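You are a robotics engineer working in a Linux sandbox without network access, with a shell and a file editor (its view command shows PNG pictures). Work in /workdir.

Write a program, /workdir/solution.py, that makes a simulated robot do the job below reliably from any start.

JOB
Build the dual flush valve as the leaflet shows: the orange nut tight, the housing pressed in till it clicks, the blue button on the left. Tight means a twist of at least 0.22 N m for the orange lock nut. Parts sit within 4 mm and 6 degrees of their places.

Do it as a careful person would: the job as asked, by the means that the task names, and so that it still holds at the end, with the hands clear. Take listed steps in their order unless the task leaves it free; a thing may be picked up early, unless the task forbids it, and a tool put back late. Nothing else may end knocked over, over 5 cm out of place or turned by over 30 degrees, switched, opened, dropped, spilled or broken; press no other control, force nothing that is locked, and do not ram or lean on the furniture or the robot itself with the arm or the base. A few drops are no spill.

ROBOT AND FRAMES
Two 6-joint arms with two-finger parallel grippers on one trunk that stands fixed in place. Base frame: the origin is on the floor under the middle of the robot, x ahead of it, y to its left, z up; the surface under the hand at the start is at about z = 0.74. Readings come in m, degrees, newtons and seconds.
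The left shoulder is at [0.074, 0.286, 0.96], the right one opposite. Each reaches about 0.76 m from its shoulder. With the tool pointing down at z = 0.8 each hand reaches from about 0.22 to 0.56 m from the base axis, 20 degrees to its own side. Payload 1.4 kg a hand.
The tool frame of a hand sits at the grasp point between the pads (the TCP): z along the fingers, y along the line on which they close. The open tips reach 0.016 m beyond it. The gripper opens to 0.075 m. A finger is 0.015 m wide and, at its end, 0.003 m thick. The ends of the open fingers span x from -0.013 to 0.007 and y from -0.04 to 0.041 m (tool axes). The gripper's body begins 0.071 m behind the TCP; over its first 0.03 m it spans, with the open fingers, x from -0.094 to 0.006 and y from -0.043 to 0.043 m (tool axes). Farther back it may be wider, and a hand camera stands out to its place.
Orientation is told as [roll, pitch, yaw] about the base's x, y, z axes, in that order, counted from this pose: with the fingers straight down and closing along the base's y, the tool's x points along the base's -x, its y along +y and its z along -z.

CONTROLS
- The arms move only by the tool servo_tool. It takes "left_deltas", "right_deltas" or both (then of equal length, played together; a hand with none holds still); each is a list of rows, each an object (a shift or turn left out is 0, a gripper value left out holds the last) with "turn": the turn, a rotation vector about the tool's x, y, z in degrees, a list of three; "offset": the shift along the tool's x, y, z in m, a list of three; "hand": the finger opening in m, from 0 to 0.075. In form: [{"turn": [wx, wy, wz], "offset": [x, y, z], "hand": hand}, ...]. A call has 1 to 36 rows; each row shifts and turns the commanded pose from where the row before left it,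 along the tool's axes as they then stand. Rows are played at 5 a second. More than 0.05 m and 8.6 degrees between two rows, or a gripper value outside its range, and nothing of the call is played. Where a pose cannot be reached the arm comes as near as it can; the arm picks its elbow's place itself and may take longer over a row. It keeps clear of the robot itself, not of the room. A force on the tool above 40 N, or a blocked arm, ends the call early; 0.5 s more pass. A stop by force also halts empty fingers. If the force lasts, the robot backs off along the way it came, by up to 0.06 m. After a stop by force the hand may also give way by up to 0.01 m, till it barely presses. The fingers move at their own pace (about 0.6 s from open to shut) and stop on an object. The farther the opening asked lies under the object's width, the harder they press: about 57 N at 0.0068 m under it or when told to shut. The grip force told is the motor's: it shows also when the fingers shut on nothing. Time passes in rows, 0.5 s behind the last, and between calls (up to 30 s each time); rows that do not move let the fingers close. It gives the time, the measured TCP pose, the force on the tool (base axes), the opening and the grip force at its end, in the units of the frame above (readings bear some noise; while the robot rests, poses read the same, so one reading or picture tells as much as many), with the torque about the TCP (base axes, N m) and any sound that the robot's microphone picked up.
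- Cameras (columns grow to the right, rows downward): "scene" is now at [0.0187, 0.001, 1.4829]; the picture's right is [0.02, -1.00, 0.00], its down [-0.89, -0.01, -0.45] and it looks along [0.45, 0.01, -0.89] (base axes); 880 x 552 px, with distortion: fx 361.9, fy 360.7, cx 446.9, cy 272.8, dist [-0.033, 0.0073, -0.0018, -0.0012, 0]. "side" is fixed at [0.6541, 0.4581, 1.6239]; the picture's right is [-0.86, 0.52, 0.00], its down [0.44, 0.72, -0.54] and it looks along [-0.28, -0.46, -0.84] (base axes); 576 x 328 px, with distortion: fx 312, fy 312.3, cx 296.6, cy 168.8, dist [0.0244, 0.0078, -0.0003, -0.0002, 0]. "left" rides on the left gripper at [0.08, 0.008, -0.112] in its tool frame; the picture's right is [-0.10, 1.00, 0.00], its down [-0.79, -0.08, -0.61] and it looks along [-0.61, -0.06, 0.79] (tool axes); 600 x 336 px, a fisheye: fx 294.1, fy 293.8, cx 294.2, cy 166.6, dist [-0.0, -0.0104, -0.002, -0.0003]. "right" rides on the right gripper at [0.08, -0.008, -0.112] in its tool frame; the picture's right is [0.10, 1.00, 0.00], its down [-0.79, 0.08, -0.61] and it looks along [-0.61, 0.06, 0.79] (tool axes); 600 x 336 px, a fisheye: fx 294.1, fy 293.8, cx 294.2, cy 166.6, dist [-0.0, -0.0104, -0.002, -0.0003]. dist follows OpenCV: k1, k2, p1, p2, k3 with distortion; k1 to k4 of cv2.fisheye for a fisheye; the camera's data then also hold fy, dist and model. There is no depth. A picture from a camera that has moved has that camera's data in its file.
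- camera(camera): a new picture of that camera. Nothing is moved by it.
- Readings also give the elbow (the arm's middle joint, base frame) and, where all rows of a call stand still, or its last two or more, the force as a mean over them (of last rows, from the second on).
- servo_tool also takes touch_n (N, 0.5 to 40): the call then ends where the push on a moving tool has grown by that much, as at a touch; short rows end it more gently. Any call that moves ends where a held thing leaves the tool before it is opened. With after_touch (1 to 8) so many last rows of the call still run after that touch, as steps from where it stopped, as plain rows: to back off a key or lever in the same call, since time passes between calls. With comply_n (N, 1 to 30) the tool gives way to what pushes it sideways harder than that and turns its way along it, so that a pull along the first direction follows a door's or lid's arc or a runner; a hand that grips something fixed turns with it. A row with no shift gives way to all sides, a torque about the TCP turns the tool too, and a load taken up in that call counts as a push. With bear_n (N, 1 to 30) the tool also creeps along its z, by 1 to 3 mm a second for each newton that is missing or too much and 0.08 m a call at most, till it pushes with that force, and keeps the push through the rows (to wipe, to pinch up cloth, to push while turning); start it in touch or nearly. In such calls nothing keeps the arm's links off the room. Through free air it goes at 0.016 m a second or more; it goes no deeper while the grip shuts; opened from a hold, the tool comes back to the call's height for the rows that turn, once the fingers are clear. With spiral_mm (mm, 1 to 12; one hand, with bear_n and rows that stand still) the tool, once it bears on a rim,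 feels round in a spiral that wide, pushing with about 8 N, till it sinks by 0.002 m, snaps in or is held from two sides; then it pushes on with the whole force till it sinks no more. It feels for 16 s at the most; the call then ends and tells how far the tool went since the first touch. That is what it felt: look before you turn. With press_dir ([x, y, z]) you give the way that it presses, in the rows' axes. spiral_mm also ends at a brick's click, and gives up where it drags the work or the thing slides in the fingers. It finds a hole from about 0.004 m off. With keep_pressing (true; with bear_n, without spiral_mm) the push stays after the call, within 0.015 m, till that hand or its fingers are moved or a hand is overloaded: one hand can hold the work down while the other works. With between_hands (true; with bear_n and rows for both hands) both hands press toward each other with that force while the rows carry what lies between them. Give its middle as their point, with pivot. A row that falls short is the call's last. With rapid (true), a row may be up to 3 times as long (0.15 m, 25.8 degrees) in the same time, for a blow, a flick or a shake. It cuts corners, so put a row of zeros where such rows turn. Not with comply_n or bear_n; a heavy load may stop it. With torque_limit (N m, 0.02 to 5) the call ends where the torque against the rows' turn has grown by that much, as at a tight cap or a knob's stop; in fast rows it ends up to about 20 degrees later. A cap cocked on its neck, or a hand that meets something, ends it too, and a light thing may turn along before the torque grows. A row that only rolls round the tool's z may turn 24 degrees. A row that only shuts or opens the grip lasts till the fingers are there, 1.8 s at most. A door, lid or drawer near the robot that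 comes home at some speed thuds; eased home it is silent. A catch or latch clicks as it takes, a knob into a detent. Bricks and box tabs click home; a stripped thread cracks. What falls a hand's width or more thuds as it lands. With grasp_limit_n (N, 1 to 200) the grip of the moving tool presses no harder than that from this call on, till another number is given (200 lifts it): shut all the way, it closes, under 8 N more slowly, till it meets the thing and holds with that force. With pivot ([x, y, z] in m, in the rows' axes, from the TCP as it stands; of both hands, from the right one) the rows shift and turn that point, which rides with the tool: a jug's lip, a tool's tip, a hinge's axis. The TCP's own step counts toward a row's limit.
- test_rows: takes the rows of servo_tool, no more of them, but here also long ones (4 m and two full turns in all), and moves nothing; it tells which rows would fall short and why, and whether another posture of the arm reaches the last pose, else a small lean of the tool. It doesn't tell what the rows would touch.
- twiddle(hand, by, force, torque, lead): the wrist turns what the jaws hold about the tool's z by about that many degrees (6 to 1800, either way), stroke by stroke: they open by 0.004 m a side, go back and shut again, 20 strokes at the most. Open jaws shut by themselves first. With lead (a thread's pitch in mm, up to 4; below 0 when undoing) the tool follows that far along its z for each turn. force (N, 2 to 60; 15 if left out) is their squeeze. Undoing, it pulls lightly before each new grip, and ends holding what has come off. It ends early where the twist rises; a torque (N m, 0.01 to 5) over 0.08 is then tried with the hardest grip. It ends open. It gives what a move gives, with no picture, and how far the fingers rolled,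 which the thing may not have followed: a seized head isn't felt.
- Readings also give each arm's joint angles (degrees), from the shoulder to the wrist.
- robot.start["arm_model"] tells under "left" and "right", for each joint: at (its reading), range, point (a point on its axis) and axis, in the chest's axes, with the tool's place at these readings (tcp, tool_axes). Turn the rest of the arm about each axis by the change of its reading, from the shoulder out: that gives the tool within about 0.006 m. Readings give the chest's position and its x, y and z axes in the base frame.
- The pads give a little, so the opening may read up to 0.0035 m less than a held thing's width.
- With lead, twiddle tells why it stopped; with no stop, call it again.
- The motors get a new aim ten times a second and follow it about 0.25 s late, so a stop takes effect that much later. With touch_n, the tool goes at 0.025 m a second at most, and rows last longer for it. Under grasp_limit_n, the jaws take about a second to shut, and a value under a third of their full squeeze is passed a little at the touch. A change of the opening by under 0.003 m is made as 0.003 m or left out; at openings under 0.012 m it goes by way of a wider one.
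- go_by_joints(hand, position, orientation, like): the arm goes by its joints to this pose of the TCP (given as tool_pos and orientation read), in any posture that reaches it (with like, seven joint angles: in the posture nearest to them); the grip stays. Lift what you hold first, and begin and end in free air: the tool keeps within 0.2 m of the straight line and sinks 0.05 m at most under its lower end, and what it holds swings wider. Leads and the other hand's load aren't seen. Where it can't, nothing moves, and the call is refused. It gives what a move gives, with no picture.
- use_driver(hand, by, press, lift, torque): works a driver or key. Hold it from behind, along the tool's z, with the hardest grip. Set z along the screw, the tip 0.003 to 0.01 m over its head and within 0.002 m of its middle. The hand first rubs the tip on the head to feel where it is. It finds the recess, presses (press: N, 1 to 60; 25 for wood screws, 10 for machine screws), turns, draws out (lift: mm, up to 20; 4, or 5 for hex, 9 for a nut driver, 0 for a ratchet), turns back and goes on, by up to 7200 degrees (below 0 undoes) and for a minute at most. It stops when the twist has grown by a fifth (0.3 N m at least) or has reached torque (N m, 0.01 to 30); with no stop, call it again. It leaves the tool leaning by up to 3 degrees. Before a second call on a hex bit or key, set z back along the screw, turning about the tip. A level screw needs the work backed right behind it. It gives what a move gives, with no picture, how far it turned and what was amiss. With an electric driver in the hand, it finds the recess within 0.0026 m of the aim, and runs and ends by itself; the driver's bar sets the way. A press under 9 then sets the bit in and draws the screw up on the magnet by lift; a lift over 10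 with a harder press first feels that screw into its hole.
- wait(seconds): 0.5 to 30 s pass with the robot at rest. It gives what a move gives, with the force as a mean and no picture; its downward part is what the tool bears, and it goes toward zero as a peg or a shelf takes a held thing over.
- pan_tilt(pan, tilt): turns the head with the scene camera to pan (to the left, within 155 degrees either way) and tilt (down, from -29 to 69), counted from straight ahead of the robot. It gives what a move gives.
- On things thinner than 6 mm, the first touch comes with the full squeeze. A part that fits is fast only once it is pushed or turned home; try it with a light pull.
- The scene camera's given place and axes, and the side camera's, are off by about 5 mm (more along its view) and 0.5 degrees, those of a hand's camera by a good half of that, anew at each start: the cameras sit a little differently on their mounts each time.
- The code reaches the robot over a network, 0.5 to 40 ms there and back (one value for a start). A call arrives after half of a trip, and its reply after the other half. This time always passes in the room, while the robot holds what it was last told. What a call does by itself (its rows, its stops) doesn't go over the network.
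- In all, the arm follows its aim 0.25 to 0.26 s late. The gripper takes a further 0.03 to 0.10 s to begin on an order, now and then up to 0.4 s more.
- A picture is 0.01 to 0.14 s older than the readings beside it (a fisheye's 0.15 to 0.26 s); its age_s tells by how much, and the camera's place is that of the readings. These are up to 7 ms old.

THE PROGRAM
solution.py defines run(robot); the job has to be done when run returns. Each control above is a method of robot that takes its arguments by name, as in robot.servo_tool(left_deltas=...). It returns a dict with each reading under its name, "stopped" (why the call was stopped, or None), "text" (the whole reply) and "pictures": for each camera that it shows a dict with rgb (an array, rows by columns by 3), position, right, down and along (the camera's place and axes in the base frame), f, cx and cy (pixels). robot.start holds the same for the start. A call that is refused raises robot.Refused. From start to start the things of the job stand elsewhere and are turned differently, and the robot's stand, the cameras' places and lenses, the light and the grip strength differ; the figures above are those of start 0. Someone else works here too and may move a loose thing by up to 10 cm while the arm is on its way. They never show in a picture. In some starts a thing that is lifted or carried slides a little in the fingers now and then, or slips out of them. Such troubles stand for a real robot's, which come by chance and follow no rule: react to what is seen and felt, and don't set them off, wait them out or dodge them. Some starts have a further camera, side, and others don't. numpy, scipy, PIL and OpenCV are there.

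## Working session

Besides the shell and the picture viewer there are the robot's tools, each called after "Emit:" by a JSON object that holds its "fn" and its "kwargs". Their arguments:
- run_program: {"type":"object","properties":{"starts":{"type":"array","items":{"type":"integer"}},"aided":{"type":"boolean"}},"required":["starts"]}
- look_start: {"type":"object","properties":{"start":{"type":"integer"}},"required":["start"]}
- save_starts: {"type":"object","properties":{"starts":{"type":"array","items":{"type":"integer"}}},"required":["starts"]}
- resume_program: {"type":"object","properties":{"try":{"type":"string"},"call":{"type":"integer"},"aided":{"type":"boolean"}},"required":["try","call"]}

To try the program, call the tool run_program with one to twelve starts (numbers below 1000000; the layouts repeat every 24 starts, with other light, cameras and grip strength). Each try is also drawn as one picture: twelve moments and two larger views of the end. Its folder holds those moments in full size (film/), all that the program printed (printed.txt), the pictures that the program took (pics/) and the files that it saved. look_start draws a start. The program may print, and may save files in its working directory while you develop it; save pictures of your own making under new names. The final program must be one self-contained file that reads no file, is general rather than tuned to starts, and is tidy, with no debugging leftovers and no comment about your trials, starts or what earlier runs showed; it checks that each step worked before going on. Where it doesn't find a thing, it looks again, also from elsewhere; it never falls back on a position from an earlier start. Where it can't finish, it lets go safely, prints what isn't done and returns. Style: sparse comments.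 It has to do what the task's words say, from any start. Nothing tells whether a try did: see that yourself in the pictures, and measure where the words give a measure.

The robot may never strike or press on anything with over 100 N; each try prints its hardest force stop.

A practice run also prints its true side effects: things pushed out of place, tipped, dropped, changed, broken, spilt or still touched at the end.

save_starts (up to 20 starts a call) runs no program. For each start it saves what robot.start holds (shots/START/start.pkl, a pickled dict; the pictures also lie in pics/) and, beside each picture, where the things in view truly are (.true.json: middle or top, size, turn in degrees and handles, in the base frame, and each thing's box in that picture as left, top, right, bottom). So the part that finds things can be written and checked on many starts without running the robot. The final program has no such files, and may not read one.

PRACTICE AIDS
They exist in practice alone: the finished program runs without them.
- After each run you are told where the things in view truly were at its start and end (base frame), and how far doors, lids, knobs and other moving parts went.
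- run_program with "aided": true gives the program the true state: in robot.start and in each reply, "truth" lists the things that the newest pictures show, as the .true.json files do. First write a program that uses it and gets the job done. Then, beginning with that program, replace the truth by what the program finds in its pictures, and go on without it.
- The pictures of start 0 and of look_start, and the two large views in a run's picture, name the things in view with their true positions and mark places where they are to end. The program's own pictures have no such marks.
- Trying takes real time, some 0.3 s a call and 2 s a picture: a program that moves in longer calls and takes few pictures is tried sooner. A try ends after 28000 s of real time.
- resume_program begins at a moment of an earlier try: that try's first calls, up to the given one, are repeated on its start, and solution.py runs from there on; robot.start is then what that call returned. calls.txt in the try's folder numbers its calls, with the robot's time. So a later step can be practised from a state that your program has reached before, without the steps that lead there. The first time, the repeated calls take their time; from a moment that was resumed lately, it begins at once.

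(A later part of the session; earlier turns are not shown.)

Emit:
{"fn": "run_program", "kwargs": {"starts": [121,122,123,124,125,126,127,128,129,130,131,132], "aided": false}}

```text
start 121: the program ran to its end; ended at 1908 s after 910 calls; force stops 0; side effects: none; picture: runs/027_start121/film.png
truly, at the start (base frame, m): red valve seal middle [0.308, 0.068, 0.756], turned 22.0 degrees; overflow tube middle [0.353, 0.353, 0.789], turned -34.0 degrees; green valve float middle [0.478, 0.384, 0.759], turned 19.0 degrees; blue valve float middle [0.245, 0.148, 0.764], turned 178.0 degrees; float cage middle [0.373, 0.254, 0.79], turned 97.0 degrees; bridge leg middle [0.475, -0.21, 0.817], turned -90.0 degrees; bridge leg middle [0.475, -0.27, 0.817], turned -90.0 degrees; valve bridge middle [0.277, -0.103, 0.754], turned -68.0 degrees; blue push button middle [0.491, -0.101, 0.773], turned -179.0 degrees; green push button middle [0.525, -0.278, 0.773], turned -26.0 degrees; orange lock nut middle [0.469, 0.268, 0.758], turned 124.0 degrees; button housing middle [0.405, -0.343, 0.761], turned -72.0 degrees; flush valve outlet middle [0.41, 0.03, 0.784], turned -90.0 degrees; black work board middle [0.39, 0.03, 0.757], turned -90.0 degrees; valve leaflet middle [0.68, 0.113, 0.873], turned -94.0 degrees
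truly, at the end (base frame, m): red valve seal middle [0.41, 0.03, 0.787], turned 8.0 degrees; overflow tube middle [0.409, 0.031, 0.835], turned -88.0 degrees; green valve float middle [0.409, 0.031, 0.811], turned -52.0 degrees; blue valve float middle [0.409, 0.031, 0.836], turned 128.0 degrees; float cage middle [0.41, 0.031, 0.826], turned 51.0 degrees; bridge leg middle [0.41, 0.075, 0.836], turned -31.0 degrees; bridge leg middle [0.41, -0.015, 0.836], turned -76.0 degrees; valve bridge middle [0.41, 0.03, 0.895], turned -91.0 degrees; blue push button middle [0.41, 0.045, 0.903], turned -90.0 degrees; green push button middle [0.41, 0.017, 0.903], turned 89.0 degrees; orange lock nut middle [0.41, 0.03, 0.782], turned 85.0 degrees; button housing middle [0.41, 0.03, 0.905], turned 89.0 degrees; flush valve outlet middle [0.41, 0.03, 0.784], turned -91.0 degrees; black work board middle [0.39, 0.03, 0.757], turned -90.0 degrees
The nut is tight: 0.47 N m beyond the idle twist.
The valve is built.

start 122: the program ran to its end; ended at 1998 s after 1006 calls; force stops 0; side effects: none; picture: runs/027_start122/film.png
truly, at the start (base frame, m): red valve seal middle [0.413, -0.048, 0.756], turned -43.0 degrees; overflow tube middle [0.637, 0.251, 0.789], turned 30.0 degrees; green valve float middle [0.394, 0.227, 0.759], turned 167.0 degrees; blue valve float middle [0.396, 0.358, 0.764], turned 15.0 degrees; float cage middle [0.611, 0.143, 0.79], turned -128.0 degrees; bridge leg middle [0.575, -0.26, 0.817], turned -90.0 degrees; bridge leg middle [0.575, -0.32, 0.817], turned -90.0 degrees; valve bridge middle [0.365, 0.064, 0.754], turned -45.0 degrees; blue push button middle [0.514, -0.139, 0.773], turned 63.0 degrees; green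 push button middle [0.463, -0.193, 0.773], turned -34.0 degrees; orange lock nut middle [0.484, 0.376, 0.757], turned 51.0 degrees; button housing middle [0.388, -0.175, 0.761], turned -57.0 degrees; flush valve outlet middle [0.51, -0.02, 0.784], turned -90.0 degrees; black work board middle [0.49, -0.02, 0.757], turned -90.0 degrees
truly, at the end (base frame, m): red valve seal middle [0.51, -0.02, 0.787], turned -42.0 degrees; overflow tube middle [0.51, -0.02, 0.835], turned 7.0 degrees; green valve float middle [0.509, -0.02, 0.811], turned 149.0 degrees; blue valve float middle [0.509, -0.02, 0.836], turned -30.0 degrees; float cage middle [0.509, -0.02, 0.826], turned -153.0 degrees; bridge leg middle [0.51, 0.025, 0.836], turned -60.0 degrees; bridge leg middle [0.51, -0.065, 0.836], turned -31.0 degrees; valve bridge middle [0.51, -0.021, 0.895], turned -91.0 degrees; blue push button middle [0.51, -0.007, 0.903], turned -1.0 degrees; green push button middle [0.51, -0.034, 0.903], turned -91.0 degrees; orange lock nut middle [0.51, -0.02, 0.782], turned -15.0 degrees; button housing middle [0.51, -0.021, 0.905], turned -91.0 degrees
The nut is tight: 0.55 N m beyond the idle twist.
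The valve is built.

start 123: the program ran to its end; ended at 2230 s after 1191 calls; force stops 0; side effects: none; picture: runs/027_start123/film.png
truly, at the start (base frame, m): red valve seal middle [0.264, 0.146, 0.756], turned -44.0 degrees; overflow tube middle [0.519, -0.165, 0.789], turned 166.0 degrees; green valve float middle [0.226, 0.298, 0.755], turned 117.0 degrees; blue valve float middle [0.379, 0.113, 0.764], turned 129.0 degrees; float cage middle [0.326, 0.348, 0.79], turned -113.0 degrees; bridge leg middle [0.475, -0.26, 0.817], turned -90.0 degrees; bridge leg middle [0.475, -0.32, 0.817], turned -90.0 degrees; valve bridge middle [0.307, -0.302, 0.754], turned -164.0 degrees; blue push button middle [0.522, -0.099, 0.773], turned 140.0 degrees; green push button middle [0.413, -0.196, 0.773], turned 119.0 degrees; orange lock nut middle [0.382, 0.2, 0.758], turned -140.0 degrees; button housing middle [0.265, -0.125, 0.761], turned 50.0 degrees; flush valve outlet middle [0.41, -0.02, 0.784], turned -90.0 degrees; black work board middle [0.39, -0.02, 0.757], turned -90.0 degrees; valve leaflet middle [0.678, -0.077, 0.873], turned -91.0 degrees
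truly, at the end (base frame, m): red valve seal middle [0.41, -0.019, 0.787], turned -69.0 degrees; overflow tube middle [0.409, -0.019, 0.835], turned -164.0 degrees; green valve float middle [0.409, -0.019, 0.811], turned -166.0 degrees; blue valve float middle [0.409, -0.019, 0.836], turned 118.0 degrees; float cage middle [0.41, -0.019, 0.826], turned -173.0 degrees; bridge leg middle [0.41, 0.026, 0.836], turned -46.0 degrees; bridge leg middle [0.41, -0.064, 0.836], turned -46.0 degrees; valve bridge middle [0.41, -0.02, 0.895], turned -90.0 degrees; blue push button middle [0.41, -0.006, 0.903], turned 90.0 degrees; green push button middle [0.41, -0.034, 0.903], turned 180.0 degrees; orange lock nut middle [0.41, -0.019, 0.782], turned -171.0 degrees; button housing middle [0.41, -0.02, 0.905], turned 90.0 degrees; flush valve outlet middle [0.41, -0.019, 0.784], turned -90.0 degrees; black work board middle [0.39, -0.02, 0.757], turned -90.0 degrees
The nut is tight: 0.53 N m beyond the idle twist.
The valve is built.

start 124: the program ran to its end; ended at 2287 s after 1239 calls; force stops 0; side effects: none; picture: runs/027_start124/film.png
truly, at the start (base frame, m): red valve seal middle [0.378, -0.078, 0.756], turned -54.0 degrees; overflow tube middle [0.409, 0.145, 0.789], turned 104.0 degrees; green valve float middle [0.612, 0.227, 0.759], turned 170.0 degrees; blue valve float middle [0.476, 0.044, 0.764], turned -78.0 degrees; float cage middle [0.41, 0.263, 0.79], turned 2.0 degrees; bridge leg middle [0.575, -0.31, 0.817], turned -90.0 degrees; bridge leg middle [0.575, -0.37, 0.817], turned -90.0 degrees; valve bridge middle [0.482, -0.417, 0.754], turned -147.0 degrees; blue push button middle [0.462, -0.189, 0.773], turned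 73.0 degrees; green push button middle [0.618, -0.256, 0.773], turned 11.0 degrees; orange lock nut middle [0.535, 0.226, 0.758], turned 77.0 degrees; button housing middle [0.361, -0.306, 0.761], turned 64.0 degrees; flush valve outlet middle [0.51, -0.07, 0.784], turned -90.0 degrees; black work board middle [0.49, -0.07, 0.757], turned -90.0 degrees
truly, at the end (base frame, m): red valve seal middle [0.51, -0.069, 0.787], turned -48.0 degrees; overflow tube middle [0.51, -0.07, 0.835], turned 91.0 degrees; green valve float middle [0.509, -0.069, 0.811], turned 127.0 degrees; blue valve float middle [0.509, -0.069, 0.836], turned -90.0 degrees; float cage middle [0.51, -0.07, 0.826], turned -40.0 degrees; bridge leg middle [0.51, -0.115, 0.836], turned -76.0 degrees; bridge leg middle [0.51, -0.025, 0.836], turned -76.0 degrees; valve bridge middle [0.511, -0.07, 0.895], turned -90.0 degrees; blue push button middle [0.511, -0.056, 0.903], turned 90.0 degrees; green push button middle [0.51, -0.084, 0.903], turned 89.0 degrees; orange lock nut middle [0.51, -0.07, 0.782], turned 30.0 degrees; button housing middle [0.511, -0.07, 0.905], turned 90.0 degrees; black work board middle [0.49, -0.07, 0.757], turned -90.0 degrees; flush valve outlet middle [0.51, -0.07, 0.784], turned -90.0 degrees
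The nut is tight: 0.47 N m beyond the idle twist.
The valve is built.

start 125: the program ran to its end; ended at 2260 s after 1187 calls; force stops 0; side effects: none; picture: runs/027_start125/film.png
truly, at the start (base frame, m): red valve seal middle [0.584, 0.286, 0.756], turned 20.0 degrees; overflow tube middle [0.3, 0.218, 0.789], turned 177.0 degrees; green valve float middle [0.318, 0.349, 0.759], turned 29.0 degrees; blue valve float middle [0.389, 0.451, 0.764], turned 173.0 degrees; float cage middle [0.566, 0.115, 0.79], turned -116.0 degrees; bridge leg middle [0.525, -0.11, 0.817], turned -90.0 degrees; bridge leg middle [0.525, -0.17, 0.817], turned -90.0 degrees; valve bridge middle [0.582, -0.215, 0.754], turned -77.0 degrees; blue push button middle [0.488, 0.003, 0.773], turned 159.0 degrees; green push button middle [0.506, -0.06, 0.773], turned 88.0 degrees; orange lock nut middle [0.395, 0.273, 0.758], turned -2.0 degrees; button housing middle [0.276, -0.097, 0.752], turned -96.0 degrees; flush valve outlet middle [0.46, 0.13, 0.784], turned -90.0 degrees; black work board middle [0.44, 0.13, 0.757], turned -90.0 degrees
truly, at the end (base frame, m): red valve seal middle [0.46, 0.13, 0.787], turned 5.0 degrees; overflow tube middle [0.459, 0.131, 0.835], turned -175.0 degrees; green valve float middle [0.459, 0.131, 0.811], turned -17.0 degrees; blue valve float middle [0.459, 0.131, 0.836], turned 115.0 degrees; float cage middle [0.459, 0.131, 0.826], turned -133.0 degrees; bridge leg middle [0.459, 0.176, 0.836], turned -57.0 degrees; bridge leg middle [0.46, 0.086, 0.836], turned -55.0 degrees; valve bridge middle [0.459, 0.131, 0.895], turned 90.0 degrees; blue push button middle [0.459, 0.145, 0.903], turned 179.0 degrees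; green push button middle [0.459, 0.118, 0.903], turned 0.0 degrees; orange lock nut middle [0.459, 0.131, 0.782], turned -39.0 degrees; button housing middle [0.459, 0.131, 0.905], turned -90.0 degrees; flush valve outlet middle [0.459, 0.131, 0.784], turned -89.0 degrees; black work board middle [0.44, 0.13, 0.757], turned -90.0 degrees
The nut is tight: 0.56 N m beyond the idle twist.
The bridge: it cannot be set in as it is held.
The bridge: it is not where it was.
The valve is built.

start 126: the program ran to its end; ended at 1937 s after 973 calls; force stops 0; side effects: none; picture: runs/027_start126/film.png
truly, at the start (base frame, m): red valve seal middle [0.579, 0.105, 0.756], turned 174.0 degrees; overflow tube middle [0.499, 0.155, 0.789], turned 180.0 degrees; green valve float middle [0.442, 0.085, 0.759], turned 151.0 degrees; blue valve float middle [0.3, -0.016, 0.764], turned 172.0 degrees; float cage middle [0.293, 0.175, 0.79], turned -57.0 degrees; bridge leg middle [0.525, -0.31, 0.817], turned -90.0 degrees; bridge leg middle [0.525, -0.37, 0.817], turned -90.0 degrees; valve bridge middle [0.339, -0.346, 0.754], turned 80.0 degrees; blue push button middle [0.568, -0.09, 0.773], turned -83.0 degrees; green push button middle [0.563, -0.25, 0.773], turned -10.0 degrees; orange lock nut middle [0.482, 0.278, 0.758], turned -47.0 degrees; button housing middle [0.346, -0.225, 0.761], turned -149.0 degrees; flush valve outlet middle [0.46, -0.07, 0.784], turned -90.0 degrees; black work board middle [0.44, -0.07, 0.757], turned -90.0 degrees
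truly, at the end (base frame, m): red valve seal middle [0.46, -0.07, 0.787], turned 145.0 degrees; overflow tube middle [0.46, -0.07, 0.835], turned 147.0 degrees; green valve float middle [0.46, -0.07, 0.811], turned 140.0 degrees; blue valve float middle [0.46, -0.07, 0.836], turned 146.0 degrees; float cage middle [0.46, -0.07, 0.826], turned -86.0 degrees; bridge leg middle [0.461, -0.025, 0.836], turned -31.0 degrees; bridge leg middle [0.461, -0.115, 0.836], turned -76.0 degrees; valve bridge middle [0.461, -0.07, 0.895], turned 89.0 degrees; blue push button middle [0.461, -0.056, 0.903], turned -2.0 degrees; green push button middle [0.46, -0.084, 0.903], turned 90.0 degrees; orange lock nut middle [0.46, -0.07, 0.782], turned -90.0 degrees; button housing middle [0.461, -0.07, 0.905], turned -91.0 degrees; flush valve outlet middle [0.46, -0.07, 0.784], turned -90.0 degrees; black work board middle [0.44, -0.07, 0.757], turned -90.0 degrees
The nut is tight: 0.42 N m beyond the idle twist.
The valve is built.

start 127: the program ran to its end; ended at 1826 s after 911 calls; force stops 0; side effects: none; picture: runs/027_start127/film.png
truly, at the start (base frame, m): red valve seal middle [0.461, 0.44, 0.756], turned 55.0 degrees; overflow tube middle [0.379, 0.109, 0.789], turned 137.0 degrees; green valve float middle [0.466, 0.254, 0.759], turned 168.0 degrees; blue valve float middle [0.398, 0.469, 0.764], turned 50.0 degrees; float cage middle [0.572, 0.433, 0.79], turned -102.0 degrees; bridge leg middle [0.575, -0.11, 0.817], turned -90.0 degrees; bridge leg middle [0.575, -0.17, 0.817], turned -90.0 degrees; valve bridge middle [0.565, -0.268, 0.753], turned 117.0 degrees; blue push button middle [0.621, 0.024, 0.773], turned -113.0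 degrees; green push button middle [0.489, -0.018, 0.773], turned 141.0 degrees; orange lock nut middle [0.389, 0.357, 0.758], turned -83.0 degrees; button housing middle [0.363, -0.116, 0.761], turned -22.0 degrees; flush valve outlet middle [0.51, 0.13, 0.784], turned -90.0 degrees; black work board middle [0.49, 0.13, 0.757], turned -90.0 degrees
truly, at the end (base frame, m): red valve seal middle [0.511, 0.13, 0.787], turned 15.0 degrees; overflow tube middle [0.51, 0.13, 0.835], turned 145.0 degrees; green valve float middle [0.51, 0.131, 0.811], turned 150.0 degrees; blue valve float middle [0.51, 0.131, 0.836], turned -1.0 degrees; float cage middle [0.511, 0.13, 0.826], turned -134.0 degrees; bridge leg middle [0.511, 0.175, 0.836], turned -77.0 degrees; bridge leg middle [0.511, 0.085, 0.836], turned -59.0 degrees; valve bridge middle [0.51, 0.13, 0.895], turned -90.0 degrees; blue push button middle [0.51, 0.144, 0.903], turned 180.0 degrees; green push button middle [0.51, 0.116, 0.903], turned -179.0 degrees; orange lock nut middle [0.51, 0.13, 0.782], turned -120.0 degrees; button housing middle [0.51, 0.13, 0.905], turned -90.0 degrees; flush valve outlet middle [0.51, 0.13, 0.784], turned -90.0 degrees; black work board middle [0.49, 0.13, 0.757], turned -90.0 degrees
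The nut is tight: 0.43 N m beyond the idle twist.
The valve is built.

start 128: the program ran to its end; ended at 3202 s after 1624 calls; force stops 0; side effects: none; picture: runs/027_start128/film.png
truly, at the start (base frame, m): red valve seal middle [0.517, 0.353, 0.756], turned 171.0 degrees; overflow tube middle [0.309, 0.312, 0.789], turned 115.0 degrees; green valve float middle [0.398, 0.242, 0.759], turned 92.0 degrees; blue valve float middle [0.267, 0.153, 0.764], turned 74.0 degrees; float cage middle [0.241, 0.351, 0.79], turned 151.0 degrees; bridge leg middle [0.475, -0.16, 0.817], turned -90.0 degrees; bridge leg middle [0.475, -0.22, 0.817], turned -90.0 degrees; valve bridge middle [0.338, -0.184, 0.754], turned -71.0 degrees; blue push button middle [0.533, 0.058, 0.773], turned 120.0 degrees; green push button middle [0.494, -0.018, 0.773], turned 47.0 degrees; orange lock nut middle [0.379, 0.383, 0.758], turned -106.0 degrees; button housing middle [0.283, -0.054, 0.761], turned -27.0 degrees; flush valve outlet middle [0.41, 0.08, 0.784], turned -90.0 degrees; black work board middle [0.39, 0.08, 0.757], turned -90.0 degrees; valve leaflet middle [0.68, 0.069, 0.873], turned -91.0 degrees
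truly, at the end (base frame, m): red valve seal middle [0.411, 0.08, 0.787], turned 152.0 degrees; overflow tube middle [0.41, 0.08, 0.835], turned 81.0 degrees; green valve float middle [0.411, 0.079, 0.811], turned 81.0 degrees; blue valve float middle [0.411, 0.079, 0.836], turned 47.0 degrees; float cage middle [0.411, 0.079, 0.826], turned 151.0 degrees; bridge leg middle [0.41, 0.125, 0.836], turned -34.0 degrees; bridge leg middle [0.41, 0.035, 0.836], turned -44.0 degrees; valve bridge middle [0.411, 0.08, 0.895], turned -90.0 degrees; blue push button middle [0.411, 0.094, 0.903], turned 180.0 degrees; green push button middle [0.41, 0.066, 0.903], turned 90.0 degrees; orange lock nut middle [0.41, 0.08, 0.782], turned -153.0 degrees; button housing middle [0.411, 0.08, 0.905], turned -90.0 degrees; flush valve outlet middle [0.41, 0.08, 0.784], turned -90.0 degrees; black work board middle [0.39, 0.08, 0.757], turned -90.0 degrees
The red seal: it does not go home.
The red seal: the fingers missed it.
The red seal: the fingers missed it.
The red seal: the fingers missed it.
The nut is tight: 0.67 N m beyond the idle twist.
The valve is built.

start 129: the program ran to its end; ended at 2023 s after 1079 calls; force stops 0; side effects: none; picture: runs/027_start129/film.png
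truly, at the start (base frame, m): red valve seal middle [0.316, -0.092, 0.756], turned -19.0 degrees; overflow tube middle [0.261, -0.18, 0.789], turned -58.0 degrees; green valve float middle [0.267, 0.128, 0.759], turned -102.0 degrees; blue valve float middle [0.294, 0.067, 0.764], turned -100.0 degrees; float cage middle [0.381, 0.256, 0.79], turned -118.0 degrees; bridge leg middle [0.475, -0.31, 0.817], turned -90.0 degrees; bridge leg middle [0.475, -0.37, 0.817], turned -90.0 degrees; valve bridge middle [0.418, -0.265, 0.754], turned 81.0 degrees; blue push button middle [0.528, -0.131, 0.773], turned 94.0 degrees; green push button middle [0.528, -0.201, 0.773], turned 147.0 degrees; orange lock nut middle [0.479, 0.236, 0.758], turned 139.0 degrees; button housing middle [0.395, -0.383, 0.761], turned -13.0 degrees; flush valve outlet middle [0.41, -0.07, 0.784], turned -90.0 degrees; black work board middle [0.39, -0.07, 0.757], turned -90.0 degrees; valve leaflet middle [0.666, 0.021, 0.873], turned -87.0 degrees
truly, at the end (base frame, m): red valve seal middle [0.409, -0.07, 0.787], turned -9.0 degrees; overflow tube middle [0.409, -0.069, 0.835], turned -39.0 degrees; green valve float middle [0.41, -0.07, 0.811], turned -149.0 degrees; blue valve float middle [0.41, -0.07, 0.836], turned -140.0 degrees; float cage middle [0.41, -0.07, 0.826], turned -168.0 degrees; bridge leg middle [0.41, -0.025, 0.836], turned -76.0 degrees; bridge leg middle [0.41, -0.115, 0.836], turned -60.0 degrees; valve bridge middle [0.41, -0.07, 0.895], turned 89.0 degrees; blue push button middle [0.411, -0.056, 0.903], turned 88.0 degrees; green push button middle [0.41, -0.084, 0.903], turned 179.0 degrees; orange lock nut middle [0.41, -0.07, 0.782], turned 117.0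 degrees; button housing middle [0.41, -0.07, 0.905], turned 89.0 degrees; flush valve outlet middle [0.41, -0.07, 0.784], turned -90.0 degrees; black work board middle [0.39, -0.07, 0.757], turned -90.0 degrees
The nut is tight: 0.45 N m beyond the idle twist.
The valve is built.

start 130: the program ran to its end; ended at 2045 s after 939 calls; force stops 0; side effects: none; picture: runs/027_start130/film.png
truly, at the start (base frame, m): red valve seal middle [0.359, 0.053, 0.756], turned -20.0 degrees; overflow tube middle [0.417, 0.231, 0.789], turned 106.0 degrees; green valve float middle [0.552, 0.394, 0.759], turned -105.0 degrees; blue valve float middle [0.453, 0.455, 0.764], turned 78.0 degrees; float cage middle [0.32, 0.429, 0.79], turned -152.0 degrees; bridge leg middle [0.525, -0.16, 0.817], turned -90.0 degrees; bridge leg middle [0.525, -0.22, 0.817], turned -90.0 degrees; valve bridge middle [0.416, -0.203, 0.754], turned -11.0 degrees; blue push button middle [0.478, -0.064, 0.773], turned -115.0 degrees; green push button middle [0.489, -0.11, 0.773], turned -146.0 degrees; orange lock nut middle [0.413, 0.373, 0.758], turned 44.0 degrees; button housing middle [0.315, -0.105, 0.761], turned -8.0 degrees; flush valve outlet middle [0.46, 0.08, 0.784], turned -90.0 degrees; black work board middle [0.44, 0.08, 0.757], turned -90.0 degrees; valve leaflet middle [0.753, 0.141, 0.873], turned -81.0 degrees
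truly, at the end (base frame, m): red valve seal middle [0.461, 0.08, 0.787], turned -30.0 degrees; overflow tube middle [0.46, 0.08, 0.835], turned 91.0 degrees; green valve float middle [0.461, 0.079, 0.811], turned -150.0 degrees; blue valve float middle [0.461, 0.079, 0.836], turned 41.0 degrees; float cage middle [0.461, 0.08, 0.826], turned 147.0 degrees; bridge leg middle [0.461, 0.125, 0.836], turned -75.0 degrees; bridge leg middle [0.461, 0.035, 0.836], turned -90.0 degrees; valve bridge middle [0.461, 0.08, 0.895], turned 90.0 degrees; blue push button middle [0.461, 0.093, 0.903], turned -90.0 degrees; green push button middle [0.461, 0.066, 0.903], turned -89.0 degrees; orange lock nut middle [0.461, 0.08, 0.782], turned -17.0 degrees; button housing middle [0.461, 0.08, 0.905], turned 90.0 degrees; flush valve outlet middle [0.461, 0.08, 0.784], turned -90.0 degrees; black work board middle [0.44, 0.08, 0.757], turned -90.0 degrees
The red seal: it is not where it was.
The nut is tight: 0.49 N m beyond the idle twist.
The valve is built.

start 131: the program ran to its end; ended at 2259 s after 1203 calls; force stops 0; side effects: none; picture: runs/027_start131/film.png
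truly, at the start (base frame, m): red valve seal middle [0.288, -0.012, 0.756], turned 167.0 degrees; overflow tube middle [0.555, 0.377, 0.78], turned -13.0 degrees; green valve float middle [0.247, 0.058, 0.759], turned -166.0 degrees; blue valve float middle [0.421, 0.234, 0.764], turned -64.0 degrees; float cage middle [0.292, 0.418, 0.79], turned 180.0 degrees; bridge leg middle [0.475, -0.16, 0.817], turned -90.0 degrees; bridge leg middle [0.475, -0.22, 0.817], turned -90.0 degrees; valve bridge middle [0.321, -0.208, 0.754], turned 18.0 degrees; blue push button middle [0.537, 0.012, 0.773], turned 167.0 degrees; green push button middle [0.424, -0.095, 0.773], turned 22.0 degrees; orange lock nut middle [0.426, 0.428, 0.758], turned -67.0 degrees; button housing middle [0.341, -0.103, 0.761], turned -4.0 degrees; flush valve outlet middle [0.41, 0.08, 0.784], turned -90.0 degrees; black work board middle [0.39, 0.08, 0.757], turned -90.0 degrees; valve leaflet middle [0.688, 0.024, 0.873], turned -91.0 degrees
truly, at the end (base frame, m): red valve seal middle [0.409, 0.079, 0.787], turned -170.0 degrees; overflow tube middle [0.409, 0.08, 0.835], turned -55.0 degrees; green valve float middle [0.41, 0.079, 0.811], turned 163.0 degrees; blue valve float middle [0.409, 0.08, 0.836], turned -76.0 degrees; float cage middle [0.409, 0.08, 0.826], turned 118.0 degrees; bridge leg middle [0.408, 0.125, 0.836], turned -78.0 degrees; bridge leg middle [0.41, 0.034, 0.836], turned -44.0 degrees; valve bridge middle [0.409, 0.079, 0.895], turned 91.0 degrees; blue push button middle [0.409, 0.093, 0.903], turned -179.0 degrees; green push button middle [0.409, 0.065, 0.903], turned 92.0 degrees; orange lock nut middle [0.409, 0.08, 0.782], turned -125.0 degrees;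 button housing middle [0.409, 0.079, 0.905], turned -89.0 degrees; flush valve outlet middle [0.409, 0.08, 0.784], turned -89.0 degrees; black work board middle [0.39, 0.08, 0.757], turned -90.0 degrees
The nut is tight: 0.49 N m beyond the idle twist.
The bridge: it cannot be set in as it is held.
The valve is built.

start 132: the program ran to its end; ended at 1889 s after 928 calls; force stops 0; side effects: none; picture: runs/027_start132/film.png
truly, at the start (base frame, m): red valve seal middle [0.373, -0.076, 0.756], turned -84.0 degrees; overflow tube middle [0.307, -0.11, 0.789], turned 131.0 degrees; green valve float middle [0.34, 0.081, 0.759], turned 161.0 degrees; blue valve float middle [0.519, 0.317, 0.764], turned -155.0 degrees; float cage middle [0.572, 0.006, 0.79], turned 32.0 degrees; bridge leg middle [0.525, -0.21, 0.817], turned -90.0 degrees; bridge leg middle [0.525, -0.27, 0.817], turned -90.0 degrees; valve bridge middle [0.443, -0.261, 0.754], turned -108.0 degrees; blue push button middle [0.483, -0.093, 0.773], turned -52.0 degrees; green push button middle [0.585, -0.112, 0.773], turned -46.0 degrees; orange lock nut middle [0.43, 0.23, 0.758], turned -61.0 degrees; button housing middle [0.415, -0.144, 0.761], turned 88.0 degrees; flush valve outlet middle [0.46, 0.03, 0.784], turned -90.0 degrees; black work board middle [0.44, 0.03, 0.757], turned -90.0 degrees
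truly, at the end (base frame, m): red valve seal middle [0.46, 0.03, 0.787], turned -62.0 degrees; overflow tube middle [0.46, 0.03, 0.835], turned 158.0 degrees; green valve float middle [0.46, 0.03, 0.811], turned 144.0 degrees; blue valve float middle [0.461, 0.03, 0.836], turned 173.0 degrees; float cage middle [0.461, 0.03, 0.826], turned 29.0 degrees; bridge leg middle [0.461, 0.075, 0.836], turned -31.0 degrees; bridge leg middle [0.46, -0.015, 0.836], turned -76.0 degrees; valve bridge middle [0.461, 0.03, 0.895], turned -89.0 degrees; blue push button middle [0.461, 0.044, 0.903], turned 1.0 degrees; green push button middle [0.461, 0.016, 0.903], turned 1.0 degrees; orange lock nut middle [0.46, 0.03, 0.782], turned -85.0 degrees; button housing middle [0.461, 0.03, 0.905], turned 91.0 degrees; flush valve outlet middle [0.46, 0.03, 0.784], turned -90.0 degrees
The nut is tight: 0.59 N m beyond the idle twist.
The valve is built.
```

```bash
cd /workdir; cmp solution.py solution_026.py && echo same; ls runs | grep 027; grep -n "#" solution.py | head -60; grep -n -i "debug\|truth\|imwrite\|pickle\|\.save(" solution.py; cat runs/027_start128/printed.txt
```

```text
same
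027_start121
027_start122
027_start123
027_start124
027_start125
027_start126
027_start127
027_start128
027_start129
027_start130
027_start131
027_start132
36:# ---------------------------------------------------------------- poses
101:# ---------------------------------------------------------------- arm
143:# ---------------------------------------------------------------- edge models
465:# ---------------------------------------------------------------- gripper, fixtures and parts
597:# ---------------------------------------------------------------- soft arms
607:# An arm's error state: joint offsets, sag, nudges of its base and of its tool, and play in the joints.
827:# ---------------------------------------------------------------- what is known of the scene
1155:# ---------------------------------------------------------------- finding loose parts
1356:# ---------------------------------------------------------------- free space
1457:# ---------------------------------------------------------------- grasps
1584:# ---------------------------------------------------------------- looking around
1586:# Where each arm looks, from the outlet and toward its own side, and from which azimuth.
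1816:# ---------------------------------------------------------------- setting parts
2129:# ---------------------------------------------------------------- the job
The red seal: it does not go home.
The red seal: the fingers missed it.
The red seal: the fingers missed it.
The red seal: the fingers missed it.
The nut is tight: 0.67 N m beyond the idle twist.
The valve is built.
```

View /workdir/runs/027_start128/film.png

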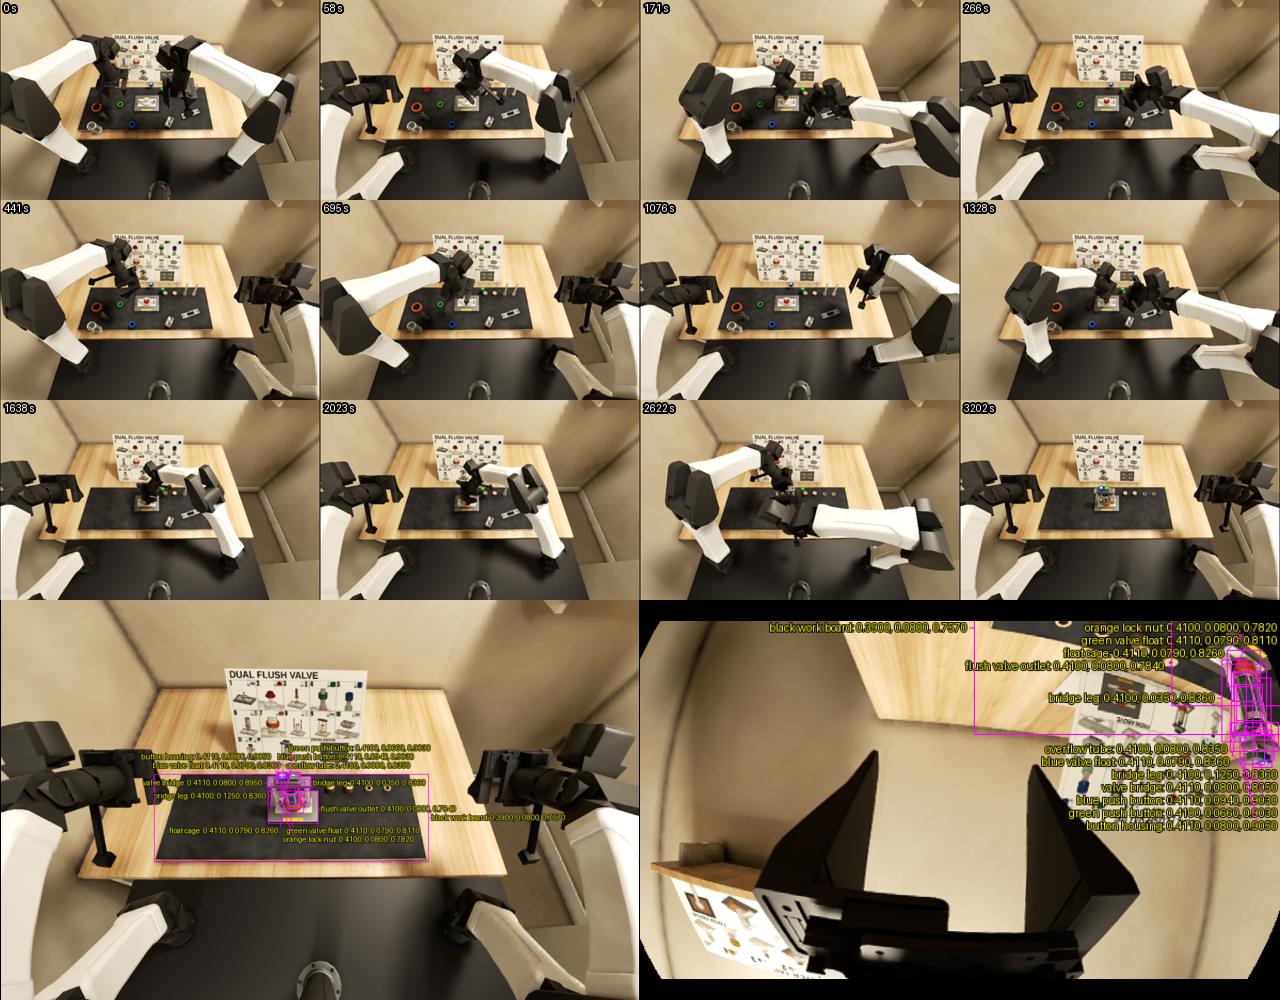

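```bash
cd /workdir/runs; ls 027_start128; head -c 1500 027_start128/calls.txt; echo; for d in 027_start*; do echo "$d click:$(grep -ci click $d/calls.txt) thud:$(grep -ci thud $d/calls.txt) crack:$(grep -ci crack $d/calls.txt) left:$(grep -ci 'left the\|leaves\|slip\|slid' $d/calls.txt) refused:$(grep -ci refus $d/calls.txt)"; done; grep -n -i "click" ../solution.py
```

```text
calls.txt
film
film.png
pics
printed.txt
solution.py
1 5.7 s servo_tool
2 11.7 s servo_tool
3 13.8 s servo_tool
4 13.8 s camera
5 15.9 s servo_tool
6 15.9 s camera
7 18.1 s servo_tool
8 18.1 s camera
9 20.2 s servo_tool
10 20.2 s camera
11 26.5 s servo_tool
12 26.5 s camera
13 30.5 s servo_tool
14 30.5 s camera
15 33.4 s servo_tool
16 33.4 s camera
17 37.1 s servo_tool
18 37.1 s camera
19 41.5 s servo_tool
20 41.5 s camera
21 46.1 s servo_tool
22 46.1 s camera
23 51.2 s servo_tool
24 58.0 s servo_tool
25 58.0 s camera
26 63.8 s servo_tool
27 63.8 s camera
28 67.2 s servo_tool
29 67.2 s camera
30 70.8 s servo_tool
31 70.8 s camera
32 75.5 s servo_tool
33 75.5 s camera
34 80.5 s servo_tool
35 80.5 s camera
36 86.2 s servo_tool
37 123.3 s servo_tool
38 125.6 s servo_tool
39 125.6 s camera
40 129.3 s servo_tool
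41 129.3 s camera
42 132.0 s servo_tool
43 132.0 s camera
44 133.6 s servo_tool
45 134.9 s servo_tool
46 136.3 s servo_tool
47 137.6 s servo_tool
48 138.9 s servo_tool
49 140.2 s servo_tool
50 141.5 s servo_tool
51 145.1 s servo_tool
52 149.4 s servo_tool
53 149.4 s camera
54 155.2 s servo_tool
55 161.3 s servo_tool
56 161.3 s camera
57 161.3 s camera
58 168.4 s servo_tool
59 168.4 s camera
60 168.4 s camera
61 170.8 s servo_tool
62 170.8 s camera
63 170.9 s camera
64 172.6 s servo_tool
65 172.6 s camera
66 172.7 s camera
67 174.4 s servo_tool
68 175.8 s servo_tool
69 177.1 s servo_tool
70 178.4 s servo_tool
71 179.7 s servo_tool
72 181.0 s servo_tool
73 181.0 s camera
74 181.1 s camera
75 183.5 s servo_tool
76 184.8 s servo
027_start121 click:0 thud:0 crack:0 left:0 refused:0
027_start122 click:0 thud:0 crack:0 left:0 refused:0
027_start123 click:0 thud:0 crack:0 left:0 refused:0
027_start124 click:0 thud:0 crack:0 left:0 refused:0
027_start125 click:0 thud:0 crack:0 left:0 refused:0
027_start126 click:0 thud:0 crack:0 left:0 refused:0
027_start127 click:0 thud:0 crack:0 left:0 refused:0
027_start128 click:0 thud:0 crack:0 left:0 refused:0
027_start129 click:0 thud:0 crack:0 left:0 refused:0
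027_start130 click:0 thud:0 crack:0 left:0 refused:0
027_start131 click:0 thud:0 crack:0 left:0 refused:0
027_start132 click:0 thud:0 crack:0 left:0 refused:0
638:        self.clicked = False
654:        self.clicked |= "heard: snap" in reply.get("text", "")
881:        return self.joins and self.parent.clicked
1856:        arm.opening, arm.clicked = opening, False
```

```bash
cd /workdir; sed -n 2129,2314p solution.py; grep -n "cannot be set in as it is held\|is not where it was\|does not go home\|fingers missed" solution.py
```

```text
# ---------------------------------------------------------------- the job

NUT_WIDTH, PITCH, NUT_HOME, SWING = 57.4 * MM, 2 * MM, 23.9 * MM, 18 * MM
TIGHT, ENOUGH = 0.42, 0.3
TWIST_PER_TURN = 0.04 / DEG
MOST_SETBACKS = 45


class Job(Fitter):
    setbacks = 0

    def sweep(self, nut):
        """Arm, tilt and the first and last azimuth of the longest stroke with which the nut can be turned."""
        plans, azimuths = [], np.radians(np.arange(150, -151, -10))
        for arm, tilt in product(self.arms, np.radians([40, 46, 52])):
            space, run = Space(self.scene, arm, False, {nut: None}), []
            for azimuth in azimuths:
                q = arm.solve(nut_hold(nut, azimuth, tilt), 2)
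                free = q is not None and awkward(q) < 1.2 and min(space.clearance(q, w, False) for w in (NUT_WIDTH, OPEN)) > 1.5 * MM
                run = (run + [(azimuth, awkward(q))])[-13:] if free else []
                if len(run) > 3:
                    plans.append((np.mean(run, axis=0)[1] - 0.2 * len(run), arm, tilt, run[0][0], azimuth))
        if not plans:
            raise Trouble("there is no room to turn it")
        return min(plans, key=lambda plan: plan[0])[1:]

    def swing(self, nut, arm, tilt, azimuth):
        """Takes the open fingers round to this azimuth, measures the nut's height and puts them on it."""
        arm.opening = OPEN
        if np.linalg.norm(arm.pose[:3, 3] - nut.pose[:3, 3]) < 45 * MM:
            arm.glide(raised(arm.pose, SWING), HERE, rest=1)
        else:
            self.go(arm, raised(nut_hold(nut, azimuth, tilt), arm.headroom(nut_hold(nut, azimuth, tilt), 100 * MM)))
            self.look([arm])
        arm.glide(raised(nut_hold(nut, azimuth, tilt), SWING) @ CONTACT, CONTACT)
        self.scene.loosen((0, 0), (0.3, 0.7))
        self.look([arm], {nut: spread(nut.pose, (0.2, 0.2, 1.0, 0, 0, 0), nut.pose[:3, 3])})
        arm.glide(nut_hold(nut, azimuth, tilt), HERE)
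        arm.settle(nut_hold(nut, azimuth, tilt) @ CONTACT, CONTACT, within(2, 1.3, 3, 8), 4)

    def stroke(self, nut, arm, angle, squeeze, idle):
        """Turns the nut clockwise, near its end in small steps; gives the twists met beyond the idle ones."""
        arm.set_fingers(0, 8, grasp_limit_n=squeeze)
        if abs(arm.width - NUT_WIDTH) > 4 * MM:
            raise Trouble("the fingers missed it")
        frame, turned, twists = inv(arm.pose) @ nut.pose, 0, [0]
        while turned < angle - DEG and not is_tight(twists):
            near = nut.level < NUT_HOME + 1.8 * MM or twists[-1] > 0.15
            step = np.clip((TIGHT - twists[-1]) / TWIST_PER_TURN + DEG, 3 * DEG, 10 * DEG) if near else angle / 2
            turned = min(turned + step, angle)
            arm.glide(nut.pose @ upright((0, 0, 0), -turned), frame, push=2 if squeeze > 12 else 1, rest=2)
            twists.append(arm.torque[2] - np.median(idle or arm.torque[2]))
            if twists[-1] < 0.12:
                idle.append(arm.torque[2])
        arm.relax()
        arm.set_fingers(OPEN, 5)
        nut.attach(self.scene.outlet, raised(nut.pose, -PITCH * turned / (2 * np.pi)))
        return twists

    def back_off(self, nut, arm, tilt, azimuth):
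        """Turns a nut that binds a little way back."""
        self.swing(nut, arm, tilt, azimuth)
        arm.set_fingers(0, 8, grasp_limit_n=28)
        arm.glide(nut.pose @ upright((0, 0, 0), 35 * DEG), inv(arm.pose) @ nut.pose)
        arm.set_fingers(OPEN)

    def tighten(self, nut, _):
        arm, tilt, first, last = self.sweep(nut)
        idle, levels = [], []
        for _ in range(int(20 * 120 * DEG / (first - last)) + 15):
            self.swing(nut, arm, tilt, first)
            levels.append(nut.level)
            slow = len(levels) > 4 and levels[-5] - levels[-1] < PITCH * (first - last) / np.pi
            twists = self.stroke(nut, arm, first - last, 28 if slow or nut.level < NUT_HOME + 1.8 * MM else 14, idle)
            if is_tight(twists) and nut.level < NUT_HOME + 2.5 * MM:
                arm.rise(110 * MM)
                print("The nut is tight: %.2f N m beyond the idle twist." % max(twists))
                return
            if is_tight(twists):
                self.back_off(nut, arm, tilt, last)
        raise Trouble("it does not get tight")

    def install(self, part, attempt):
        scene, allowed = self.scene, min(2.4 + 0.3 * attempt, 3.6) * MM
        for arm in self.arms:
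            if arm.held not in (None, part):
                self.set_aside(arm.held)
        if part.parent not in self.arms:
            self.locate([part], part)
            if part.parent and scene.seated(part, allowed):
                return
            if part.parent and not scene.threaded(part):
                self.repair([guide for guide in part.guides if guide.wobbly], attempt > 0)
            if not part.parent:
                raise Trouble("it was not found")
            self.fetch(part)
        self.insert(part)
        if not (part.joins or scene.seated(part, allowed)):
            raise Trouble("it is not in its place")

    def repair(self, parts, doubt, allowed=3.6 * MM):
        """Sets those of these parts again that have left their seats; gives whether there were any."""
        placed = [part for part in parts if part.parent]
        for part in self.inspect(placed) if doubt and placed else ():
            self.lose(part)
        amiss = [part for part in parts if not self.scene.seated(part, allowed)]
        for part in amiss:
            self.persist(self.install, part, 6)
        return bool(amiss)

    def recover(self, part, regrip):
        """Brings both hands into a clear state."""
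        for arm in self.arms:
            if arm.held and arm.width < 5 * MM:
                self.lose(arm.held)
            if not arm.held:
                if arm.opening < 5 * MM:
                    arm.set_fingers(arm.width + TAKE_GAP)
                if arm.pose[2, 3] < BOARD_Z + 0.22:
                    arm.rise(70 * MM)
        if regrip and part.parent in self.arms:
            if self.scene.threaded(part):
                self.release(part)
            else:
                self.set_aside(part)

    def persist(self, step, part, tries):
        for attempt in range(min(tries, MOST_SETBACKS - self.setbacks)):
            try:
                return step(part, attempt)
            except (Trouble, ValueError) as trouble:
                print("The %s: %s." % (part.name, trouble))
                self.setbacks += 1
                regrip = isinstance(trouble, Misfit) or attempt % 3 == 2 or attempt == tries - 1
            for _ in range(3):
                with suppress(Trouble):
                    self.recover(part, regrip)
                    break
        raise Trouble("the %s could not be finished" % part.name)

    def build(self, todo):
        nut = self.parts[5]
        for _ in range(3):
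            with suppress(Trouble):
                self.calibrate()
                self.locate(self.parts)
                break
        for part in list(self.parts):
            self.persist(self.install, part, 9)
            if part is nut:
                self.persist(self.tighten, nut, 4)
            if part.joins:
                self.persist(self.install, part.joins, 9)
            todo.remove(part.name)
        todo.append("last check of housing and buttons")
        if all(self.repair(self.parts[-3:], True, allowed * MM) for allowed in (2.4, 2.8, 3.2, 3.6)):
            raise Trouble("the upper parts do not stay in place")
        todo.pop()

    def withdraw(self):
        """Puts down what is still held and takes the hands away."""
        for arm in self.arms + self.arms:
            with suppress(Trouble):
                if arm.held:
                    self.recover(arm.held, True)
                self.park(arm)


def nut_hold(nut, azimuth, tilt):
    """The tool's pose on the nut's rim, with the fingertips above the sockets."""
    return pose((*nut.pose[:2, 3], BOARD_Z + max(nut.level + 16 * MM, 46.5 * MM)), attitude(azimuth, tilt)) @ inv(CONTACT)


def is_tight(twists):
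    return twists[-1] >= TIGHT or (len(twists) > 4 and min(twists[-4:]) > ENOUGH)


def run(robot):
    job = Job(robot)
    todo = [part.name for part in job.parts]
    try:
        job.build(todo)
        print("The valve is built.")
    except Trouble as trouble:
        print("Stopped: %s. Not done: %s." % (trouble, ", ".join(todo)))
    job.withdraw()
1863:                raise Trouble("it is not where it was")
1871:            raise Trouble("the fingers missed it")
1925:            raise Misfit("it cannot be set in as it is held")
2016:        raise Misfit("it does not go home")
2173:            raise Trouble("the fingers missed it")
```

```bash
cd /workdir; sed -n 872,884p solution.py; grep -n "clicked\|\.snapped\|def seated\|def threaded\|joins" solution.py; sed -n 1850,1875p solution.py; sed -n 1985,2075p solution.py
```

```text
        return self.parent.pose @ self.local

    @property
    def level(self):
        """How high its foot is over the board."""
        return self.pose[2, 3] - BOARD_Z

    @property
    def latched(self):
        return self.joins and self.parent.clicked

    @property
    def strain(self):
638:        self.clicked = False
654:        self.clicked |= "heard: snap" in reply.get("text", "")
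855:    snug: a push fit; wobbly: may stay leaning when pushed; joins: what it makes with its guide once it has latched.
859:                 low=None, lies=(90,), drop=0, squeeze=18, span=0, snug=False, wobbly=False, joins=None):
864:        self.span, self.snug, self.soft, self.wobbly, self.joins = span * MM, snug, squeeze < 8, wobbly, joins
881:        return self.joins and self.parent.clicked
893:        return self.level + abs(self.pose[2, 1]) * self.span < gate - (3.5 if self.joins else 2.5) * MM
931:                   low=(11, 60, (0, 180)), lies=(90, 45, 180), squeeze=45, span=21, joins=top)
1068:        whole, at = part.joins, self.parts.index(part)
1073:    def threaded(self, part):
1086:    def seated(self, part, allowed=3.6 * MM):
1087:        return part.parent is self.base(part) and self.misplaced(part) < allowed and part.pressed == part.snug and not part.joins
1811:def seated_spread(part, height=0.1):
1856:        arm.opening, arm.clicked = opening, False
1979:            if part.joins and push > LIGHT_PUSH:
1995:            self.drive(part, track, floor, FAINT_PUSH if part.joins else LIGHT_PUSH)
2007:        for hardest, slack in ((30, 0), (30, 1 * MM)) if part.joins else ((18, 1.3 * MM), (30, 3 * MM)):
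2013:            if part.latched or -(slack if part.joins else 4 * MM) < part.level - part.bottom < slack:
2038:        if (part.snug or part.joins) and not part.pressed:
2040:        if part.joins:
2226:        if not (part.joins or scene.seated(part, allowed)):
2280:            if part.joins:
2281:                self.persist(self.install, part.joins, 9)

    def pick(self, part, arm, tool, width, opening):
        part.tried.append((arm, tool))
        hold, lift = inv(part.pose) @ tool, arm.headroom(tool, 110 * MM)
        low = min(apply(part.pose, part.shape.skin)[:, 2].max() - (tool @ CONTACT)[2, 3] + 23 * MM, 55 * MM)
        first = next((h for h in np.arange(lift, low, -20 * MM) if in_view(part, raised(tool, h) @ arm.mount)), low)
        arm.opening, arm.clicked = opening, False
        self.go(arm, raised(tool, lift))
        if first < lift:
            arm.glide(raised(tool, first), HERE)
        for shift, height in ((2.5, low), (1.3, 1.5 * MM), (1.3, None)):
            if self.look([arm], {part: lying_spread(part, shift)}, [part]):
                self.lose(part)
                raise Trouble("it is not where it was")
            tool = steady(part, hold, tool)
            if height:
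                arm.glide(raised(tool, height), HERE)
        arm.settle(tool @ CONTACT, CONTACT, within(1.2, 1.0, 2.5, 8 if part.symmetry == ROUND else 2.5), 10)
        arm.set_fingers(0, 8, grasp_limit_n=part.squeeze)
        if not 0.6 * width < arm.width < width + (1.5 if part.soft else 3) * MM:
            self.lose(part)
            raise Trouble("the fingers missed it")
        arm.held = part
        part.attach(arm, part.pose)
        part.local[1, 3] -= (part.local @ pose((hold @ CONTACT)[:3, 3]))[1, 3]
        if not self.scene.threaded(part):
        arm.relax()

    def thread(self, part, track, gate, floor):
        """Takes the part through a gate and on toward floor. One that is already guided may fall through by itself."""
        falls = part.drop and gate < part.entry
        for tries, offset in enumerate(RETRIES[:2 if falls else None if part.span else 5] * part.play * MM):
            if tries:
                part.parent.glide(track(gate + 8 * MM), part.local)
            self.align(part, lambda level: pose(offset) @ track(level), gate, tries)
            self.plunge(part, gate)
            self.drive(part, track, floor, FAINT_PUSH if part.joins else LIGHT_PUSH)
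            if part.latched:
                return
            self.watch(part, self.arms, True)
            centred = np.linalg.norm((part.pose - self.scene.mouth(part))[:2, 3]) < 1.3 * MM
            if part.past(gate + 1.7 * MM * (part.snug and centred)):
                return
        if not falls:
            raise Misfit("it does not go in")

    def press(self, part, track):
        """Sends a push fit or a latch home."""
        for hardest, slack in ((30, 0), (30, 1 * MM)) if part.joins else ((18, 1.3 * MM), (30, 3 * MM)):
            self.drive(part, track, part.bottom - 14 * MM, hardest)
            if part.snug and part.level < part.bottom - 3 * MM:
                part.attach(part.parent, raised(part.pose, part.bottom - part.level))
            if not part.latched:
                self.watch(part, self.arms, True)
            if part.latched or -(slack if part.joins else 4 * MM) < part.level - part.bottom < slack:
                part.pressed = True
                return
        raise Misfit("it does not go home")

    def centre(self, part, track):
        arm, weights = part.parent, within(1, 4, 1.5, 2 * yaw_play(part))
        for _ in range(3):
            goal = track(max(part.level, part.bottom + 0.5 * MM))
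            if arm.miss(goal, part.local, weights) > 1:
                arm.glide(goal, part.local)
                arm.settle(goal, part.local, weights, 3)
                self.watch(part, self.arms)

    def insert(self, part):
        def track(level):
            return self.scene.course(part, level) @ spin

        spin = self.present(part)
        for gate, floor in zip(part.gates, np.r_[part.gates[1:] + 4 * MM, part.bottom + part.drop]):
            if not (part.past(gate) or part.latched):
                self.thread(part, track, gate, floor)
                break
            elif part.level > floor + 1.5 * MM and not part.snug:
                self.drive(part, track, floor, LIGHT_PUSH + 3)
        if (part.snug or part.joins) and not part.pressed:
            self.press(part, track)
        if part.joins:
            return self.scene.join(part)
        if not part.drop:
            self.centre(part, track)
        if not self.scene.threaded(part):
            raise Trouble("it has come off its guides")
        self.release(part)

    def let_go(self, part, parent, lift):
        arm = part.parent
        space, width = Space(self.scene, arm, False), max(arm.width, part.grips[0][1] * MM)
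        gaps = [gap for gap in (18 * MM, 12 * MM) if space.clearance(arm.q, width + gap, False) > 2 * MM]
        arm.held = None
        part.attach(parent, part.pose)
        arm.set_fingers(width + max(gaps + [GIVE_GAP]))
        arm.rise(lift)

    def release(self, part):
        """Lets the part go on its guides, and looks how far down it has come to rest."""
        def trial(level):
            part.attach(base, raised(seat, level - part.bottom))
            return trust(scene.fit(pictures, {part: seated_spread(part, 0.7)}), part) + 0.04 * (level == part.bottom), level

        scene, base = self.scene, self.scene.base(part)
        off = np.clip(gap(part.pose, scene.home(part))[:2], -2 * part.sway[0] * MM, 2 * part.sway[0] * MM)
        levels = np.arange(part.bottom, part.bottom + max(part.level - part.bottom + 1.5 * MM, MM), 4 * MM)
        self.let_go(part, base, min(part.entry - part.bottom + HOVER, 100 * MM))
        pictures = self.shoot(self.arms)
        if base in self.parts:
            part.attach(base, scene.home(part))
            self.digest(pictures, self.on_seats([base]), [base])
        seat = pose((*off * (not part.wobbly and not part.drop), 0)) @ scene.home(part)
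        trial(max(map(trial, levels))[1])
        if self.digest(pictures, {part: seated_spread(part, 0.5)}, [part]):
            self.lose(part)
        elif abs(part.pose[2, 3] - seat[2, 3]) < 2.2 * MM:
```

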